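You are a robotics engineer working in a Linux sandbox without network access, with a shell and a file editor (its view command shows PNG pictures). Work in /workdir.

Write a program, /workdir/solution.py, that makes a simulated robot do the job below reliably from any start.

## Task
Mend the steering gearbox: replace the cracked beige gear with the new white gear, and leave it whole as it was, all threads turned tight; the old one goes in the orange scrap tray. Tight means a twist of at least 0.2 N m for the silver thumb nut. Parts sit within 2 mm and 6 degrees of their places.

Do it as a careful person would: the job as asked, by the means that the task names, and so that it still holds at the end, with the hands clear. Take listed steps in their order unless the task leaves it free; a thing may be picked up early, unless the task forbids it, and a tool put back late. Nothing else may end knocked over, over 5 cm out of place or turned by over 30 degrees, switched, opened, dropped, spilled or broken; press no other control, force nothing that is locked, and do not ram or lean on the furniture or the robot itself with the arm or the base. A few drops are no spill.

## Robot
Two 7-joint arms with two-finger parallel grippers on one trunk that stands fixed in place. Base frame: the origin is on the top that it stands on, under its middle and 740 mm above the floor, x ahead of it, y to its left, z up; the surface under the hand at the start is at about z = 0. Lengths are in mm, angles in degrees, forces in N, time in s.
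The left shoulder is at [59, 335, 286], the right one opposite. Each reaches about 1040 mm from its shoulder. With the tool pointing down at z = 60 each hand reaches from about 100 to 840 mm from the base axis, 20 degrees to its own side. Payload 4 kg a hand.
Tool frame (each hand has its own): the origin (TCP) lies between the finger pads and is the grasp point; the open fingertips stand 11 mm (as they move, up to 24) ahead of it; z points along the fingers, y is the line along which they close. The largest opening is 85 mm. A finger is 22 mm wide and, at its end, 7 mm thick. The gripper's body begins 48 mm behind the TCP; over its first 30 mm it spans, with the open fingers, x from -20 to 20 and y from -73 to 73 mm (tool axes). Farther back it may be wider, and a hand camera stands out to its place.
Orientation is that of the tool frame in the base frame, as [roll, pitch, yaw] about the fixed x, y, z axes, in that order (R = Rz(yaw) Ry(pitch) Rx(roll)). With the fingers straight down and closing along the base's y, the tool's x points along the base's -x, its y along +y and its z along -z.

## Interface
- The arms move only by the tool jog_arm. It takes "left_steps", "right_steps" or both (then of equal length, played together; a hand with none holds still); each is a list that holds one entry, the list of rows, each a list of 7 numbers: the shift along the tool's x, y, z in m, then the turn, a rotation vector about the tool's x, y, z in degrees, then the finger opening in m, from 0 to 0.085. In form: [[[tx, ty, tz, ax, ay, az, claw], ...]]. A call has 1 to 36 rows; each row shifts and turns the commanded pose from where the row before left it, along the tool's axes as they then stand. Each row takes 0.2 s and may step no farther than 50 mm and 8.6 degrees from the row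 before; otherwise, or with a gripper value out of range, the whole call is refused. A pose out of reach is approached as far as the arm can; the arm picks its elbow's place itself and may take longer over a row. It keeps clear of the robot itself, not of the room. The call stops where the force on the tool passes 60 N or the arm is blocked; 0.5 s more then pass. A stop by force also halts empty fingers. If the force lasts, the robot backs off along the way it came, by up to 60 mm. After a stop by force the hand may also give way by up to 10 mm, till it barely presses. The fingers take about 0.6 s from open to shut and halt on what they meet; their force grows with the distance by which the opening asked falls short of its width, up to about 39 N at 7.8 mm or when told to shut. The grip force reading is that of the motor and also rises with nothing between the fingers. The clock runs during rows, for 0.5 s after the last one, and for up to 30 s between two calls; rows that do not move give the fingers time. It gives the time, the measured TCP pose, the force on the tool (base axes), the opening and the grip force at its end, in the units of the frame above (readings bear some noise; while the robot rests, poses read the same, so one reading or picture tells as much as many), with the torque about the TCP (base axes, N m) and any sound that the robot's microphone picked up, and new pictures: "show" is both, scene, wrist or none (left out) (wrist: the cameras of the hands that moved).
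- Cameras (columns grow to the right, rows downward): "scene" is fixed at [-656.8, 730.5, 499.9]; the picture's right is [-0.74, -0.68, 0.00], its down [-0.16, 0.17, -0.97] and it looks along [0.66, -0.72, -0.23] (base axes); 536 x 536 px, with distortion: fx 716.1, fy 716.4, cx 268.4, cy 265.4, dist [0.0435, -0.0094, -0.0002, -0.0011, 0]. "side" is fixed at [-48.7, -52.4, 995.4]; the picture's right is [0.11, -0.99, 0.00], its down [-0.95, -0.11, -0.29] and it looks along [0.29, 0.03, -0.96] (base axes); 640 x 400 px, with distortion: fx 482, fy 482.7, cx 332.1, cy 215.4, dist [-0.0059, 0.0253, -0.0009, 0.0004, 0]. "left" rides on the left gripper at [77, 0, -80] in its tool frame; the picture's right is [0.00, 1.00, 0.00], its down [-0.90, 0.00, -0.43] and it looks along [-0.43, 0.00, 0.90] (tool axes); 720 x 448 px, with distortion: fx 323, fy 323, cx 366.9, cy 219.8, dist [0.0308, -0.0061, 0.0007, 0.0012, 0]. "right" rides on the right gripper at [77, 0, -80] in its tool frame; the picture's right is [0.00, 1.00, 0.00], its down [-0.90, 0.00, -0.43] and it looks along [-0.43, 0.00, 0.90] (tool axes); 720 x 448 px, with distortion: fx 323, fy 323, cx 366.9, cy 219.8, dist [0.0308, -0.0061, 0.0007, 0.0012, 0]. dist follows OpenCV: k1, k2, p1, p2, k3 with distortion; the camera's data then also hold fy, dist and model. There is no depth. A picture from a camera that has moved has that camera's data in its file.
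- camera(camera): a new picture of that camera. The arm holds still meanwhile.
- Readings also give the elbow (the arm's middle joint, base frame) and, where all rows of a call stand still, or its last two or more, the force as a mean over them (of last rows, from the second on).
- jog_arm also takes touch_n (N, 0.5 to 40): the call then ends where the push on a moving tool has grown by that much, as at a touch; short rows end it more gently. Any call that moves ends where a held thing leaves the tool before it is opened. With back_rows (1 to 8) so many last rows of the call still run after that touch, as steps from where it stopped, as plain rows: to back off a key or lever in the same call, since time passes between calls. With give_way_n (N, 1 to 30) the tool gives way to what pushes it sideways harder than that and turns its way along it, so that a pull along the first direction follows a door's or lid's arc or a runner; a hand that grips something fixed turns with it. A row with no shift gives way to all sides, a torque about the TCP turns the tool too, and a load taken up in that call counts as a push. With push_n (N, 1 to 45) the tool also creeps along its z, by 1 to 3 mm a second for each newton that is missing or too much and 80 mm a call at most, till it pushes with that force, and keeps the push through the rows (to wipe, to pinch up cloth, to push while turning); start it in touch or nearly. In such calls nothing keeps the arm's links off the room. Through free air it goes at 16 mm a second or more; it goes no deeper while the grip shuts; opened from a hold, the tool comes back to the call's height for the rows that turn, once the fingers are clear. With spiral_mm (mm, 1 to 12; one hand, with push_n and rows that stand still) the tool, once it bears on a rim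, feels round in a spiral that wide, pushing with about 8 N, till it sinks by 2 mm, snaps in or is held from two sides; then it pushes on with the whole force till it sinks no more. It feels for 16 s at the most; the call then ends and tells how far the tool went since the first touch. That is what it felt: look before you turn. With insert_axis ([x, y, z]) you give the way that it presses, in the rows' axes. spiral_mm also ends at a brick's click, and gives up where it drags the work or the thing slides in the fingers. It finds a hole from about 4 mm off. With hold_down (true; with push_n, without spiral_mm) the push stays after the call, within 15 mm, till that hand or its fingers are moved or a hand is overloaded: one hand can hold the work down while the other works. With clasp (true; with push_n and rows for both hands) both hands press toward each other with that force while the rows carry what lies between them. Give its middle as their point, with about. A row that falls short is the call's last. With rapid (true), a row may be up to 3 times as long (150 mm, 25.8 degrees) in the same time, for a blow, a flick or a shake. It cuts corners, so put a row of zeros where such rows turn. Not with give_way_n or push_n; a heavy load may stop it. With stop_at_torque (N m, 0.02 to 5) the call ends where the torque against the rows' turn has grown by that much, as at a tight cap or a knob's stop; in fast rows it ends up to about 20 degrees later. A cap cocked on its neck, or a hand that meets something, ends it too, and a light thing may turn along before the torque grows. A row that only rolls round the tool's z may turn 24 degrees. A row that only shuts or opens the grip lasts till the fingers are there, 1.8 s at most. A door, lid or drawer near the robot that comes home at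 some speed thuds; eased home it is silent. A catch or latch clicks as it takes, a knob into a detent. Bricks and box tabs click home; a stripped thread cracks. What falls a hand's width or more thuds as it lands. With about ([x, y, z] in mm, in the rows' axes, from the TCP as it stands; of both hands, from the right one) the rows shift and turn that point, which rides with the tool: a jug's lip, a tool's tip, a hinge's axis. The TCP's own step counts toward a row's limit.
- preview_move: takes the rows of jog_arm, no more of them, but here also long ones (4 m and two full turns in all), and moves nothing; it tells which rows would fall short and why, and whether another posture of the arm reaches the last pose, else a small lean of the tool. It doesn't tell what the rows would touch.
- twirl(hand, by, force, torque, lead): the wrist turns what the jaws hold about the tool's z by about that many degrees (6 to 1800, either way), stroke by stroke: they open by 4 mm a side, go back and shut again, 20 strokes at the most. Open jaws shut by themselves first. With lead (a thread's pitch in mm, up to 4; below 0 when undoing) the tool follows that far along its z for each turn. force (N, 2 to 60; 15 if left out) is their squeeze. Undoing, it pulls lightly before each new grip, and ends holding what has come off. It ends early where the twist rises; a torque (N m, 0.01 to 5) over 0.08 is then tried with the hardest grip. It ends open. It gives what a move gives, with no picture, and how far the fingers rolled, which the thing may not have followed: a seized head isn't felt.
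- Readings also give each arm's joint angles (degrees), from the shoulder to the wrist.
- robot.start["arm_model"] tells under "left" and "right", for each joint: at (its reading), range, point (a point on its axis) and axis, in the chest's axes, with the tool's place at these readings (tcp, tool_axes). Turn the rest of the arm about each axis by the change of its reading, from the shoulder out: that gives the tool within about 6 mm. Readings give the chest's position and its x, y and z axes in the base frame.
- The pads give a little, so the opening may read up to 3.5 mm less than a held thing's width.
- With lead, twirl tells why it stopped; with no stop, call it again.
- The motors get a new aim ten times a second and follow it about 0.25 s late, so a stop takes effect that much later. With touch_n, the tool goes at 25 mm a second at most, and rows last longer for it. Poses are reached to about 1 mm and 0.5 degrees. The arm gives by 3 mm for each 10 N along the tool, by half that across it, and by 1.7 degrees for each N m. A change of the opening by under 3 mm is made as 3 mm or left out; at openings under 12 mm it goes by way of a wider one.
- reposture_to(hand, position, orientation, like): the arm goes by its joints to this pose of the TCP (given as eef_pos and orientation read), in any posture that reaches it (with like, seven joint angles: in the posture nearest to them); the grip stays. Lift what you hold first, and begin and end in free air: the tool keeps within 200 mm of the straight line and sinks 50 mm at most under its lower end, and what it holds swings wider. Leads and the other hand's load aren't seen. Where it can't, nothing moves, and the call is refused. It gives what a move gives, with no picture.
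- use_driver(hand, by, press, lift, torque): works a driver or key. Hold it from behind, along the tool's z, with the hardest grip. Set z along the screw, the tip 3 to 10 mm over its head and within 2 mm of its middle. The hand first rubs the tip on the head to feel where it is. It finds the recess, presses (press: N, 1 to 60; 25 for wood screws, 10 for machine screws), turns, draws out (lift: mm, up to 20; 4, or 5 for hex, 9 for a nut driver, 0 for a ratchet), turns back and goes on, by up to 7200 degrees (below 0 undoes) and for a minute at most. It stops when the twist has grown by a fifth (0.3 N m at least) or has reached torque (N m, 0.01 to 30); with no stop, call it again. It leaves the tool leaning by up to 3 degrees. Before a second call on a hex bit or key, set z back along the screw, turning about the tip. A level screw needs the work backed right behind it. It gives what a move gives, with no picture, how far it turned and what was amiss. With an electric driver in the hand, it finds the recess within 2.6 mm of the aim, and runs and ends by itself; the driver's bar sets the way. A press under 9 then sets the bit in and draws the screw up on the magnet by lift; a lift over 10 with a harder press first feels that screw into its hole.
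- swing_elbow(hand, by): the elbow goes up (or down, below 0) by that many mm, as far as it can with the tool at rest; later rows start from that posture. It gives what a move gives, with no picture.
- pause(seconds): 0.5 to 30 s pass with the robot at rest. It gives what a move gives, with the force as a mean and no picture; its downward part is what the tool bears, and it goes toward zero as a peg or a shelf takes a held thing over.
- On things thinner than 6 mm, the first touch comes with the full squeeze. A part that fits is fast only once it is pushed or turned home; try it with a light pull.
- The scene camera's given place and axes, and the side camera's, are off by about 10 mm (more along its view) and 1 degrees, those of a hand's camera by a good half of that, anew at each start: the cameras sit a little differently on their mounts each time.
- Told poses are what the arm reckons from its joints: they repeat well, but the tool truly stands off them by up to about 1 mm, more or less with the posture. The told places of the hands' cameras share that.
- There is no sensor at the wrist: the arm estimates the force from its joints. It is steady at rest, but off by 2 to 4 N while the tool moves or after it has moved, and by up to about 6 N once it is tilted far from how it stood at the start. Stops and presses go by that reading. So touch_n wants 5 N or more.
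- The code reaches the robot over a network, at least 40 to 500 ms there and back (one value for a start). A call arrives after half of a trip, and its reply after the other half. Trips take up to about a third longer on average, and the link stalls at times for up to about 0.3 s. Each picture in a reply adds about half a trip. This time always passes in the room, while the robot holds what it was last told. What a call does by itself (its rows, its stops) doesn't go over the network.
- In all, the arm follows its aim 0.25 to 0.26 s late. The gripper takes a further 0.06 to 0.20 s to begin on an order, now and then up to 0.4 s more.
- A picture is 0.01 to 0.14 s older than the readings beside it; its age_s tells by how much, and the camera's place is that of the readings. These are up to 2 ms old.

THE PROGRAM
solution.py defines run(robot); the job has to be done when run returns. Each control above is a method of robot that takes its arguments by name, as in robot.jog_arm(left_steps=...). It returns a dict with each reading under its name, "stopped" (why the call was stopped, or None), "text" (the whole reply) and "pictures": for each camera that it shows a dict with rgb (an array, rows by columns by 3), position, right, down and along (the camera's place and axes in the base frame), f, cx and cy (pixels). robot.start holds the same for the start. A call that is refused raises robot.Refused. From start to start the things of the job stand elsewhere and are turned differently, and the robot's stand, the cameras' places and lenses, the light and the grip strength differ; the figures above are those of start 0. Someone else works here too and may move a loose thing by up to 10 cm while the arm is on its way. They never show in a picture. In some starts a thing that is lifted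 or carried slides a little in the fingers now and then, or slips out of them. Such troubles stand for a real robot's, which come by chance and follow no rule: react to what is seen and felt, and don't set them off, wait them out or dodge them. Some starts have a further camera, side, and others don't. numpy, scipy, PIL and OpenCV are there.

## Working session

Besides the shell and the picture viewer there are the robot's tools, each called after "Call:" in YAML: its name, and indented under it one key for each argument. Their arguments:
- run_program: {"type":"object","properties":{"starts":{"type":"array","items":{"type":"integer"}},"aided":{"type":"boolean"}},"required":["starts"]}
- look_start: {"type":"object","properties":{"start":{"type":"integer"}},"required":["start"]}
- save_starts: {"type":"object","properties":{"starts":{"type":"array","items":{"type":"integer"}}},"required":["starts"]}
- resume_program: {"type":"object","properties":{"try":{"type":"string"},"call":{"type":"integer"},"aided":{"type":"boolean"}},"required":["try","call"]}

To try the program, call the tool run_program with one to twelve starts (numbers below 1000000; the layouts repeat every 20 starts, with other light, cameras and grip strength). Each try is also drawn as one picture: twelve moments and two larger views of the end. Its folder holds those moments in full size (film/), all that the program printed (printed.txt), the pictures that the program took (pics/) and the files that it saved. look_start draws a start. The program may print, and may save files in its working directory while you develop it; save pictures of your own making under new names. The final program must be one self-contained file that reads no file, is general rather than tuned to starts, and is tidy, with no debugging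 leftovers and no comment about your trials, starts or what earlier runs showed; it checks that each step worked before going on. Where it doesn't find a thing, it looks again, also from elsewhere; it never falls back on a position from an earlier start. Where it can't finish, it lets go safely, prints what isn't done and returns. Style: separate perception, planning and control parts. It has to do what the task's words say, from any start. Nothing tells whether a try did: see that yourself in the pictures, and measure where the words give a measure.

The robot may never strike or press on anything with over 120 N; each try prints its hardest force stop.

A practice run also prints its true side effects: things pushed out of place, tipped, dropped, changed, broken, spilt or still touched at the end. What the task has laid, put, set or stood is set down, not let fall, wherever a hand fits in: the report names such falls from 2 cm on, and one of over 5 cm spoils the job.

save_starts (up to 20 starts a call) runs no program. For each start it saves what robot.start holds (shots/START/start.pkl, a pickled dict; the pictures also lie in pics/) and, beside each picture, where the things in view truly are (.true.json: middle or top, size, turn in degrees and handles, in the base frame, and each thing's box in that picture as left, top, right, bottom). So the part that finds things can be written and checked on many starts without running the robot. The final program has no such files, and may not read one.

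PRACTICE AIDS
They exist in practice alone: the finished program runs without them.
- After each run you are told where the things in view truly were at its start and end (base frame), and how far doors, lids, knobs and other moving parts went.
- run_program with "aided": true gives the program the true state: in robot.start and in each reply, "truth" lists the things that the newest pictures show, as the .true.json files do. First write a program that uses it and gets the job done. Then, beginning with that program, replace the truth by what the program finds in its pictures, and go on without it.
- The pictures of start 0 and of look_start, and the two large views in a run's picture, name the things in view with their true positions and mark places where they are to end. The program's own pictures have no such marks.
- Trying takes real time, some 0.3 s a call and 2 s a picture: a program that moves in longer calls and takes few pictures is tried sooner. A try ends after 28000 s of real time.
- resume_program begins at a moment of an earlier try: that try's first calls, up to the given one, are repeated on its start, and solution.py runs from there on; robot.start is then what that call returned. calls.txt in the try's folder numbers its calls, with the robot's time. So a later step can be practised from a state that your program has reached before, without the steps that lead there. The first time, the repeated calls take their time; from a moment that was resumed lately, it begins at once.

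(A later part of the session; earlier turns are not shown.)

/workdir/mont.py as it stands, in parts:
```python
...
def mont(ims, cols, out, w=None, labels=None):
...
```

```bash
cd /workdir; ls; cat devlib.py; cat vis0.py; cat g1.py; cat mont.py; cat summ.py
```

```text
c0.npy
devlib.py
e1.py
e2.py
e3.py
e4.py
e5.py
g1.py
g2.py
g3.py
g4.py
mk.sh
mont.py
pics
runs
shots
solution.py
start0
summ.py
v
vis0.py
import numpy as np, cv2, pickle, os, time
from scipy.spatial.transform import Rotation as Rot
def down(yaw):
    """tool pointing down; yaw = azimuth of the tool's x (camera side)"""
    c,s=np.cos(np.radians(yaw)),np.sin(np.radians(yaw))
    return np.array([[c,s,0],[s,-c,0],[0,0,-1.]])
def tip(w): return 10.8+np.sqrt(57.15**2-(37.6-(85-w)/2)**2)-43.04
class Dev:
    def __init__(s,robot,h='left'):
        s.r=robot; s.h=h; s.last=robot.start; s.claw=min(85,robot.start[h+'_gripper_width']); s.pics=[]; s.sync()
        if robot.start[h+'_grip_force']>10: s.claw=0
    def pose(s):
        h=s.h
        return np.array(s.last[h+'_eef_pos'],float), Rot.from_euler('xyz',s.last[h+'_orientation'],degrees=True).as_matrix()
    def sync(s): s.cmd=s.pose()
    def yaw(s): R=s.cmd[1]; return np.degrees(np.arctan2(R[1,0],R[0,0]))
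    def rows(s,p1,R1=None,step=40,astep=8):
        p0,R0=s.cmd
        if R1 is None: R1=R0
        p1=np.array(p1,float)
        rv=Rot.from_matrix(R0.T@R1).as_rotvec()
        n=max(1,int(np.ceil(max(np.linalg.norm(p1-p0)/step,np.degrees(np.linalg.norm(rv))/astep))))
        out=[];R=R0
        for i in range(n):
            out.append([*(R.T@(p1-p0)/n/1000),*np.degrees(rv/n),s.claw/1000]); R=R@Rot.from_rotvec(rv/n).as_matrix()
        return out
    def jog(s,rows,**k):
        rows=[[float(x) for x in r] for r in rows]
        for i in range(0,len(rows),36):
            s.last=s.r.jog_arm(**{s.h+'_steps':[rows[i:i+36]]},**k)
            p,R=s.cmd
            for r in rows[i:i+36]:
                p=p+R@np.array(r[:3])*1000; R=R@Rot.from_rotvec(r[3:6],degrees=True).as_matrix()
            s.cmd=p,R
            if s.last['stopped'] or 'push_n' in k or 'give_way_n' in k or np.linalg.norm(s.pose()[0]-p)>6: s.sync()
            if s.last['stopped']: break
        return s.last
    def move(s,p,yaw=None,claw=None,step=40,astep=8,still=0,**k):
        if claw is not None: s.claw=claw
        R=None if yaw is None else (down(yaw) if np.isscalar(yaw) else yaw)
        s.jog(s.rows(p,R,step,astep)+[[0,0,0,0,0,0,s.claw/1000]]*still,**k); s.say('move %s'%np.round(p,1)); return s.last
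    def rel(s,d,**k): return s.move(s.cmd[0]+d,**k)
    def roll(s,a,dz=0,astep=20,still=0,**k):
        n=int(np.ceil(abs(a)/astep))
        s.jog([[0,0,dz/n/1000,0,0,a/n,s.claw/1000]]*n+[[0,0,0,0,0,0,s.claw/1000]]*still,**k); s.say('roll %s'%a)
    def grip(s,w,n=1,**k):
        s.claw=w; s.jog([[0,0,0,0,0,0,w/1000]]*n,**k); s.say('grip %s'%w)
    def F(s): return np.array(s.last[s.h+'_ft_force'])
    def say(s,tag):
        l=s.last;h=s.h
        o=l[h+'_orientation']; o=[round((o[0])%360-180,1),o[1],o[2]]
        print(f"{l['t']:.0f} {tag} -> p{l[h+'_eef_pos']} o{o} F{l[h+'_ft_force']} Tz{l[h+'_wrist_torque'][2]} w{l[h+'_gripper_width']} g{l[h+'_grip_force']} q{np.round(l[h+'_joint angles']).astype(int).tolist()} {l['stopped'] or ''} {l.get('sound') or ''}".replace(', ',','))
    def shot(s,tag='',cam=None):
        cam=cam or s.h
        r=s.r.camera(camera=cam); pic=r['pictures'][cam]
        s.pics.append(dict(tag=tag,cam=cam,pic=pic,state={k:v for k,v in s.last.items() if k not in('pictures','text')},truth=r.get('truth')))
        pickle.dump(s.pics,open('pics.pkl','wb'))
        return r
    def truth(s,key,shot=True):
        tr=(s.shot(key) if shot else s.last).get('truth') or []
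        out=[t for t in tr if any(k in t['name'] for k in key.split())]
        print('   TRUTH',[(t['name'].split()[-2],t['centre'],t.get('yaw',t.get('now')),t.get('tilt')) for t in out])
        return out
    def fine(s,p,yaw=None,tol=0.3,n=5):
        p=np.array(p,float); errs=[]
        R=None if yaw is None else down(yaw)
        s.jog(s.rows(p,R))
        for i in range(n):
            e=p-s.pose()[0]; errs.append(np.round(e[:2],1).tolist())
            if np.hypot(*e[:2])<tol: break
            e[2]=0; s.jog(s.rows(s.cmd[0]+e*0.8))
        print('   fine',p,errs, np.round(s.cmd[0]-p,1))
import numpy as np, cv2, pickle
from scipy.spatial.transform import Rotation as Rot
from scipy.optimize import least_squares
class View:
    def __init__(s,pic,corr=np.zeros(6)):
        s.rgb=pic['rgb']; s.pic=pic
        A=np.array([pic['right'],pic['down'],pic['along']],float).T
        U,_,V=np.linalg.svd(A); s.R0=U@V; s.p0=np.array(pic['position'],float); s.set(corr)
    def set(s,c):
        s.p=s.p0+s.R0@c[:3]; s.R=s.R0@Rot.from_rotvec(c[3:6],degrees=True).as_matrix()
        s.fs=1+(c[6] if len(c)>6 else 0); return s
    def project(s,P):
        q=(np.asarray(P,float)-s.p)@s.R; x=q[...,0]/q[...,2]; y=q[...,1]/q[...,2]
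        k1,k2,p1,p2,k3=s.pic['dist']; r=x*x+y*y; g=1+r*(k1+r*(k2+r*k3))
        return np.stack([s.fs*s.pic['f']*(x*g+2*p1*x*y+p2*(r+2*x*x))+s.pic['cx'], s.fs*s.pic['fy']*(y*g+p1*(r+2*y*y)+2*p2*x*y)+s.pic['cy']],-1)
    def ortho(s,c,z,half,res):
        hx,hy=(half,half) if np.isscalar(half) else half
        X,Y=np.meshgrid(c[0]+np.arange(-hx,hx+1e-6,res),c[1]+np.arange(-hy,hy+1e-6,res),indexing='ij')
        uv=s.project(np.stack([X,Y,np.full_like(X,z)],-1)).astype(np.float32)
        return cv2.remap(s.rgb,uv[...,0],uv[...,1],cv2.INTER_CUBIC)
def circ(v,c,z,radii,search=6,res=0.2):
    half=search+max(radii)+2
    im=cv2.GaussianBlur(v.ortho(c,z,half,res).astype(np.float32),(0,0),1.2)
    gx=cv2.Sobel(im,cv2.CV_32F,0,1); gy=cv2.Sobel(im,cv2.CV_32F,1,0)
    a=(gx*gx-gy*gy).sum(2); b=(2*gx*gy).sum(2); m=np.sqrt(a*a+b*b)+1e-6
    w=np.sqrt(m); w=w/(w+60)
    a*=w/m; b*=w/m
    n=int((max(radii)+1.5)/res); X,Y=np.meshgrid(np.arange(-n,n+1)*res,np.arange(-n,n+1)*res,indexing='ij'); r=np.hypot(X,Y); t=np.arctan2(Y,X)
    K=sum(np.exp(-(r-q)**2/0.08)/np.exp(-(r-q)**2/0.08).sum() for q in radii)/len(radii)
    S=cv2.matchTemplate(a,(K*np.cos(2*t)).astype(np.float32),cv2.TM_CCORR)+cv2.matchTemplate(b,(K*np.sin(2*t)).astype(np.float32),cv2.TM_CCORR)
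    i,j=np.unravel_index(S.argmax(),S.shape); o=np.array([i,j],float)
    if 0<i<S.shape[0]-1 and 0<j<S.shape[1]-1:
        o+=[(S[i-1,j]-S[i+1,j])/2/(S[i-1,j]+S[i+1,j]-2*S[i,j]),(S[i,j-1]-S[i,j+1])/2/(S[i,j-1]+S[i,j+1]-2*S[i,j])]
    return np.array(c[:2])+(o+n)*res-half, S.max()
from vis0 import *
from mont import mont
P=pickle.load(open('runs/002_start0/pics.pkl','rb'))[:6]
pts=np.array([[168,62,116],[232,62,116],[200,-94,116],[200,-54,110],[200,-16.5,100],[200,21,100.]])
rad=[(12.2,3.4),(12.2,3.4),(12.2,3.4),(7.5,3.3),(3.3,),(3.3,)]
c=np.zeros(6)
for it in range(3):
    obs=[]
    for k,p in enumerate(P):
        v=View(p['pic'],c)
        for i in range(6):
            xy,s=circ(v,pts[i],pts[i,2],rad[i],8 if it==0 else 2)
            if s>0.3: obs.append((k,i,v.project([*xy,pts[i,2]])))
    V=[View(p['pic']) for p in P]
    def res(x):
        Q=x[6:].reshape(6,3)
        return np.concatenate([V[k].set(x[:6]).project(Q[i])-uv for k,i,uv in obs]+[[10*(Q[:3,2].mean()-116)]])
    r=least_squares(res,np.r_[c,pts.ravel()],loss='soft_l1',f_scale=0.5); c=r.x[:6]; pts=r.x[6:].reshape(6,3)
    print(len(obs),c.round(2),np.median(abs(r.fun)).round(2),abs(r.fun).max().round(2))
print(pts.round(2))
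for i in range(6):
    v=View(P[2]['pic'],c); v2=View(P[4]['pic'],c)
    for vv in (v,v2):
        sc=[(circ(vv,pts[i],pts[i,2],(q,),0.6)[1].round(2),q) for q in np.arange(2,14,0.1).round(1)]
        print(i,[(float(sc[k][1]),float(sc[k][0])) for k in range(1,len(sc)-1) if sc[k][0]>0.3 and sc[k][0]>=sc[k-1][0] and sc[k][0]>sc[k+1][0]])
np.save('c0.npy',c)
Q=pickle.load(open('runs/004_start0/pics.pkl','rb'))
ims=[View(Q[12]['pic'],c).ortho((400,315),8,(45,110),0.125),View(Q[13]['pic'],c).ortho((200,-15),76,(45,110),0.125)]
mont([i[...,::-1] for i in ims],1,'v/a.png')
import sys, cv2, numpy as np
def mont(ims, cols, out, w=None, labels=None):
    ims=[cv2.imread(i) if isinstance(i,str) else i for i in ims]
    if w: ims=[cv2.resize(i,(w,int(i.shape[0]*w/i.shape[1])),interpolation=cv2.INTER_AREA if w<i.shape[1] else cv2.INTER_CUBIC) for i in ims]
    H=max(i.shape[0] for i in ims); W=max(i.shape[1] for i in ims)
    rows=(len(ims)+cols-1)//cols
    M=np.zeros((rows*H,cols*W,3),np.uint8)
    for k,i in enumerate(ims):
        r,c=divmod(k,cols); M[r*H:r*H+i.shape[0],c*W:c*W+i.shape[1]]=i
        if labels: cv2.putText(M,str(labels[k]),(c*W+4,r*H+16),0,0.5,(0,255,255),1)
    cv2.imwrite(out,M)
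if __name__=='__main__':
    mont(sys.argv[4:],int(sys.argv[2]),sys.argv[1],int(sys.argv[3]) or None,[a.split('/')[-1] for a in sys.argv[4:]])
import pickle, json, glob, sys
for s in (map(int,sys.argv[1:]) if len(sys.argv)>1 else range(20)):
    d=pickle.load(open(f'shots/{s}/start.pkl','rb'))
    th={}
    for f in glob.glob(f'shots/{s}/pics/*.true.json'):
        for t in json.load(open(f))['things']:
            th[(t['name'],tuple(t.get('centre',t.get('top'))))]=t
    print('== start',s,list(d['pictures']), 'L',d['left_eef_pos'],d['left_orientation'],'R',d['right_eef_pos'],d['right_orientation'],d['chest position'])
    print('   scene',d['pictures']['scene']['position'],d['pictures']['scene']['rgb'].shape,'side',d['pictures'].get('side',{}).get('position'), 'hand', d['pictures']['left']['rgb'].shape, d['pictures']['left']['f'])
    for k in sorted(th):
        t=th[k]; print('   ',k[0],k[1],t.get('size'),t.get('yaw'))
```

```bash
cd /workdir; ls runs runs/005_start0 | head -80; cat shots/0/pics/*side*.true.json | head -150; python3 summ.py | head -80
```

```text
runs:
002_start0
003_start0
004_start0
005_start0
006_start0

runs/005_start0:
calls.txt
film
film.png
pics
pics.pkl
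printed.txt
solution.py
{"time_s": 0.0, "things": [{"name": "new white gear", "centre": [186.0, 266.0, 10.0], "size": [56.0, 56.0, 20.0], "yaw": 3.0, "tilt": 0, "foot_top_z": [0.0, 20.0], "box": [176, 221, 203, 247]}, {"name": "blue middle gear", "centre": [200.0, -17.0, 76.0], "size": [56.0, 56.0, 20.0], "yaw": -90.0, "tilt": 0, "foot_top_z": [66.0, 86.0], "box": [310, 221, 332, 248]}, {"name": "red output gear", "centre": [200.0, -54.0, 93.0], "size": [56.0, 56.0, 34.0], "yaw": -90.0, "tilt": 0, "foot_top_z": [76.0, 110.0], "box": [329, 221, 355, 249]}, {"name": "silver bridge plate", "centre": [200.0, -15.0, 96.0], "size": [182.0, 86.0, 8.0], "yaw": -90.0, "tilt": 0, "foot_top_z": [92.0, 100.0], "box": [276, 211, 369, 248]}, {"name": "silver thumb nut", "centre": [168.0, 62.0, 108.0], "size": [25.0, 25.0, 16.0], "yaw": -90.0, "tilt": 0, "foot_top_z": [100.0, 116.0], "box": [273, 234, 286, 248]}, {"name": "silver thumb nut", "centre": [232.0, 62.0, 108.0], "size": [25.0, 25.0, 16.0], "yaw": -90.0, "tilt": 0, "foot_top_z": [100.0, 116.0], "box": [278, 201, 291, 215]}, {"name": "silver thumb nut", "centre": [200.0, -94.0, 108.0], "size": [25.0, 25.0, 16.0], "yaw": -90.0, "tilt": 0, "foot_top_z": [100.0, 116.0], "box": [357, 227, 371, 241]}, {"name": "cracked beige gear", "centre": [200.0, 21.0, 66.0], "size": [56.0, 56.0, 20.0], "yaw": -90.0, "tilt": 0, "foot_top_z": [56.0, 76.0], "box": [291, 220, 314, 248]}, {"name": "scrap", "top": [200.0, -290.0, 4.0], "size": [134.0, 104.0], "yaw": -90.0}, {"name": "gearbox leaflet", "centre": [451.0, -83.0, 133.0], "size": [420.0, 193.0, 265.0], "yaw": -82.0, "tilt": 0, "foot_top_z": [0.0, 265.0], "box": [258, 40, 493, 180]}, {"name": "motor pinion", "centre": [200.0, 58.0, 61.0], "moves": "turns", "axis": [0.0, 0.0, 1.0], "pivot":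 [200.0, 58.0, 54.0], "now": 0.0, "shut_open": [0.0, 360.0]}, {"name": "orange scrap tray", "centre": [200.0, -290.0, 15.0], "size": [140.0, 110.0, 30.0], "yaw": -90.0, "tilt": 0, "foot_top_z": [0.0, 30.0], "box": [419, 225, 492, 287]}]}== start 0 ['scene', 'right', 'left', 'side'] L [431.1, 159.8, 305.8] [180.0, 0.0, 180.0] R [412.4, -203.1, 377.8] [179.9, 0.1, -180.0] [-0.0, 0.0, 285.8]
   scene [-656.8  730.5  499.9] (536, 536, 3) side [-48.7 -52.4 995.4] hand (448, 720, 3) 323.0
    blue middle gear (200.0, -17.0, 76.0) [56.0, 56.0, 20.0] -90.0
    cracked beige gear (200.0, 21.0, 66.0) [56.0, 56.0, 20.0] -90.0
    gearbox leaflet (451.0, -83.0, 133.0) [420.0, 193.0, 265.0] -82.0
    motor pinion (200.0, 58.0, 61.0) None None
    new white gear (186.0, 266.0, 10.0) [56.0, 56.0, 20.0] 3.0
    orange scrap tray (200.0, -290.0, 15.0) [140.0, 110.0, 30.0] -90.0
    red output gear (200.0, -54.0, 93.0) [56.0, 56.0, 34.0] -90.0
    scrap (200.0, -290.0, 4.0) [134.0, 104.0] -90.0
    silver bridge plate (200.0, -15.0, 96.0) [182.0, 86.0, 8.0] -90.0
    silver thumb nut (168.0, 62.0, 108.0) [25.0, 25.0, 16.0] -90.0
    silver thumb nut (200.0, -94.0, 108.0) [25.0, 25.0, 16.0] -90.0
    silver thumb nut (232.0, 62.0, 108.0) [25.0, 25.0, 16.0] -90.0
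== start 1 ['scene', 'right', 'left', 'side'] L [412.7, 628.3, 341.3] [-179.9, 0.0, -180.0] R [376.3, 4.5, 297.0] [-180.0, 0.0, 179.9] [0.1, -0.0, 285.8]
   scene [-258.  -441.6  330.8] (536, 536, 3) side [  11.7  307.6 1053. ] hand (448, 720, 3) 323.0
    blue filament spool (640.0, -230.0, 28.0) [170.0, 162.0, 56.0] 180.0
    blue middle gear (300.0, 283.0, 76.0) [56.0, 56.0, 20.0] -90.0
    cracked beige gear (300.0, 321.0, 66.0) [56.0, 56.0, 20.0] -90.0
    gearbox leaflet (544.0, 190.0, 133.0) [420.0, 193.0, 265.0] -95.0
    motor pinion (300.0, 358.0, 61.0) None None
    new white gear (174.0, 288.0, 10.0) [56.0, 56.0, 20.0] -167.0
    orange scrap tray (300.0, 10.0, 15.0) [140.0, 110.0, 30.0] -90.0
    red output gear (300.0, 246.0, 93.0) [56.0, 56.0, 34.0] -90.0
    scrap (300.0, 10.0, 4.0) [134.0, 104.0] -90.0
    silver bridge plate (300.0, 285.0, 96.0) [182.0, 86.0, 8.0] -90.0
    silver thumb nut (268.0, 362.0, 108.0) [25.0, 25.0, 16.0] -90.0
    silver thumb nut (300.0, 206.0, 108.0) [25.0, 25.0, 16.0] -90.0
    silver thumb nut (332.0, 362.0, 108.0) [25.0, 25.0, 16.0] -90.0
== start 2 ['scene', 'right', 'left', 'side'] L [395.5, 507.4, 363.9] [180.0, 0.1, 179.9] R [369.1, 72.8, 320.3] [-180.0, -0.1, 179.9] [-0.0, 0.1, 285.8]
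   scene [ 271.4 -638.9  478.6] (536, 536, 3) side [ -59.1  100.2 1041.4] hand (448, 720, 3) 323.0
    blue middle gear (300.0, 183.0, 76.0) [56.0, 56.0, 20.0] -90.0
    cracked beige gear (300.0, 221.0, 66.0) [56.0, 56.0, 20.0] -90.0
    gearbox leaflet (602.0, 79.0, 133.0) [420.0, 193.0, 265.0] -76.0
    motor pinion (300.0, 258.0, 61.0) None None
    new white gear (178.0, 372.0, 10.0) [56.0, 56.0, 20.0] 85.0
    orange scrap tray (287.0, 7.0, 15.0) [140.0, 110.0, 30.0] 157.0
    red output gear (300.0, 146.0, 93.0) [56.0, 56.0, 34.0] -90.0
    scrap (287.0, 7.0, 4.0) [134.0, 104.0] 157.0
    silver bridge plate (300.0, 185.0, 96.0) [182.0, 86.0, 8.0] -90.0
    silver thumb nut (268.0, 262.0, 108.0) [25.0, 25.0, 16.0] -90.0
    silver thumb nut (300.0, 106.0, 108.0) [25.0, 25.0, 16.0] -90.0
    silver thumb nut (332.0, 262.0, 108.0) [25.0, 25.0, 16.0] -90.0
== start 3 ['scene', 'right', 'left', 'side'] L [405.9, 492.6, 381.7] [179.9, 0.0, 179.9] R [375.6, 15.6, 355.9] [179.9, 0.0, -180.0] [0.1, -0.0, 285.8]
   scene [ 433.9 -649.6  529.1] (536, 536, 3) side [ -82.4  282.9 1065.2] hand (448, 720, 3) 323.0
    blue middle gear (150.0, 133.0, 76.0) [56.0, 56.0, 20.0] -90.0
    cracked beige gear (150.0, 171.0, 66.0) [56.0, 56.0, 20.0] -90.0
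    gearbox leaflet (471.0, 113.0, 133.0) [420.0, 193.0, 265.0] -90.0
    motor pinion (150.0, 208.0, 61.0) None None
    new white gear (256.0, 215.0, 10.0) [56.0, 56.0, 20.0] -92.0
    orange scrap tray (150.0, -140.0, 15.0) [140.0, 110.0, 30.0] -90.0
    red output gear (150.0, 96.0, 93.0) [56.0, 56.0, 34.0] -90.0
    scrap (150.0, -140.0, 4.0) [134.0, 104.0] -90.0
    silver bridge plate (150.0, 135.0, 96.0) [182.0, 86.0, 8.0] -90.0
    silver thumb nut (118.0, 212.0, 108.0) [25.0, 25.0, 16.0] -90.0
    silver thumb nut (150.0, 56.0, 108.0) [25.0, 25.0, 16.0] -90.0
    silver thumb nut (182.0, 212.0, 108.0) [25.0, 25.0, 16.0] -90.0
== start 4 ['scene', 'right', 'left', 'side'] L [543.1, -16.9, 315.8] [180.0, 0.0, 179.9] R [415.1, -550.3, 380.8] [-180.0, 0.0, -180.0] [0.0, 0.1, 285.8]
   scene [  -38.5 -1157.7   407.3] (536, 536, 3) side [ 427.9 -225.9 1069.8] hand (448, 720, 3) 323.0
    blue middle gear (300.0, -317.0, 76.0) [56.0, 56.0, 20.0] -90.0
    cracked beige gear (300.0, -279.0, 66.0) [56.0, 56.0, 20.0] -90.0
    gearbox leaflet (516.0, -208.0, 133.0) [420.0, 193.0, 265.0] -84.0
    motor pinion (300.0, -242.0, 61.0) None None
    new white gear (185.0, -172.0, 10.0) [56.0, 56.0, 20.0] -178.0
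    orange scrap tray (300.0, -590.0, 15.0) [140.0, 110.0, 30.0] -90.0
    red output gear (300.0, -354.0, 93.0) [56.0, 56.0, 34.0] -90.0
    scrap (300.0, -590.0, 4.0) [134.0, 104.0] -90.0
    silver bridge plate (300.0, -315.0, 96.0) [182.0, 86.0, 8.0] -90.0
    silver thumb nut (268.0, -238.0, 108.0) [25.0, 25.0, 16.0] -90.0
    silver thumb nut (300.0, -394.0, 108.0) [25.0, 25.0, 16.0] -90.0
    silver thumb nut (332.0, -238.0, 108.0) [25.0, 25.0, 16.0] -90.0
== start 5 ['scene', 'right', 'left', 'side'] L [371.5, 454.6, 326.5] [-180.0, 0.0, -180.0] R [376.1, 0.9, 358.1] [180.0, 0.0, 180.0] [-0.0, -0.1, 285.9]
   scene [-155.8  940.1  518. ] (536, 536, 3) side [133.3   4.1 986.4] hand (448, 720, 3) 323.0
    blue middle gear (300.0, 283.0, 76.0) [56.0, 56.0, 20.0] -90.0
    cracked beige gear (300.0, 321.0, 66.0) [56.0, 56.0, 20.0] -90.0
    gearbox leaflet (519.0, 357.0, 133.0) [420.0, 193.0, 265.0] -103.0
    motor pinion (300.0, 358.0, 61.0) None None
    new white gear (287.0, 561.0, 10.0) [56.0, 56.0, 20.0] 166.0
    orange scrap tray (300.0, 10.0, 15.0) [140.0, 110.0, 30.0] -90.0
    red output gear (300.0, 246.0, 93.0) [56.0, 56.0, 34.0] -90.0Traceback (most recent call last):
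  File "/workdir/summ.py", line 11, in <module>
    t=th[k]; print('   ',k[0],k[1],t.get('size'),t.get('yaw'))
             ~~~~~^^^^^^^^^^^^^^^^^^^^^^^^^^^^^^^^^^^^^^^^^^^^
BrokenPipeError: [Errno 32] Broken pipe
```

```bash
cd /workdir; python3 - <<'E'
import pickle,cv2
from mont import mont
ims=[];lab=[]
for s in [0,1,3,4,6,9,11,13]:
    d=pickle.load(open(f'shots/{s}/start.pkl','rb'))
    for c in ['side','left','right']:
        if c in d['pictures']:
            ims.append(d['pictures'][c]['rgb'][...,::-1].copy())
        else: ims.append(d['pictures']['scene']['rgb'][...,::-1].copy()[60:400])
        lab.append(f'{s} {c}')
mont(ims[:12],3,'v/a.png',560,lab[:12]); mont(ims[12:],3,'v/b.png',560,lab[12:])
E
```

```text
(no output)
```

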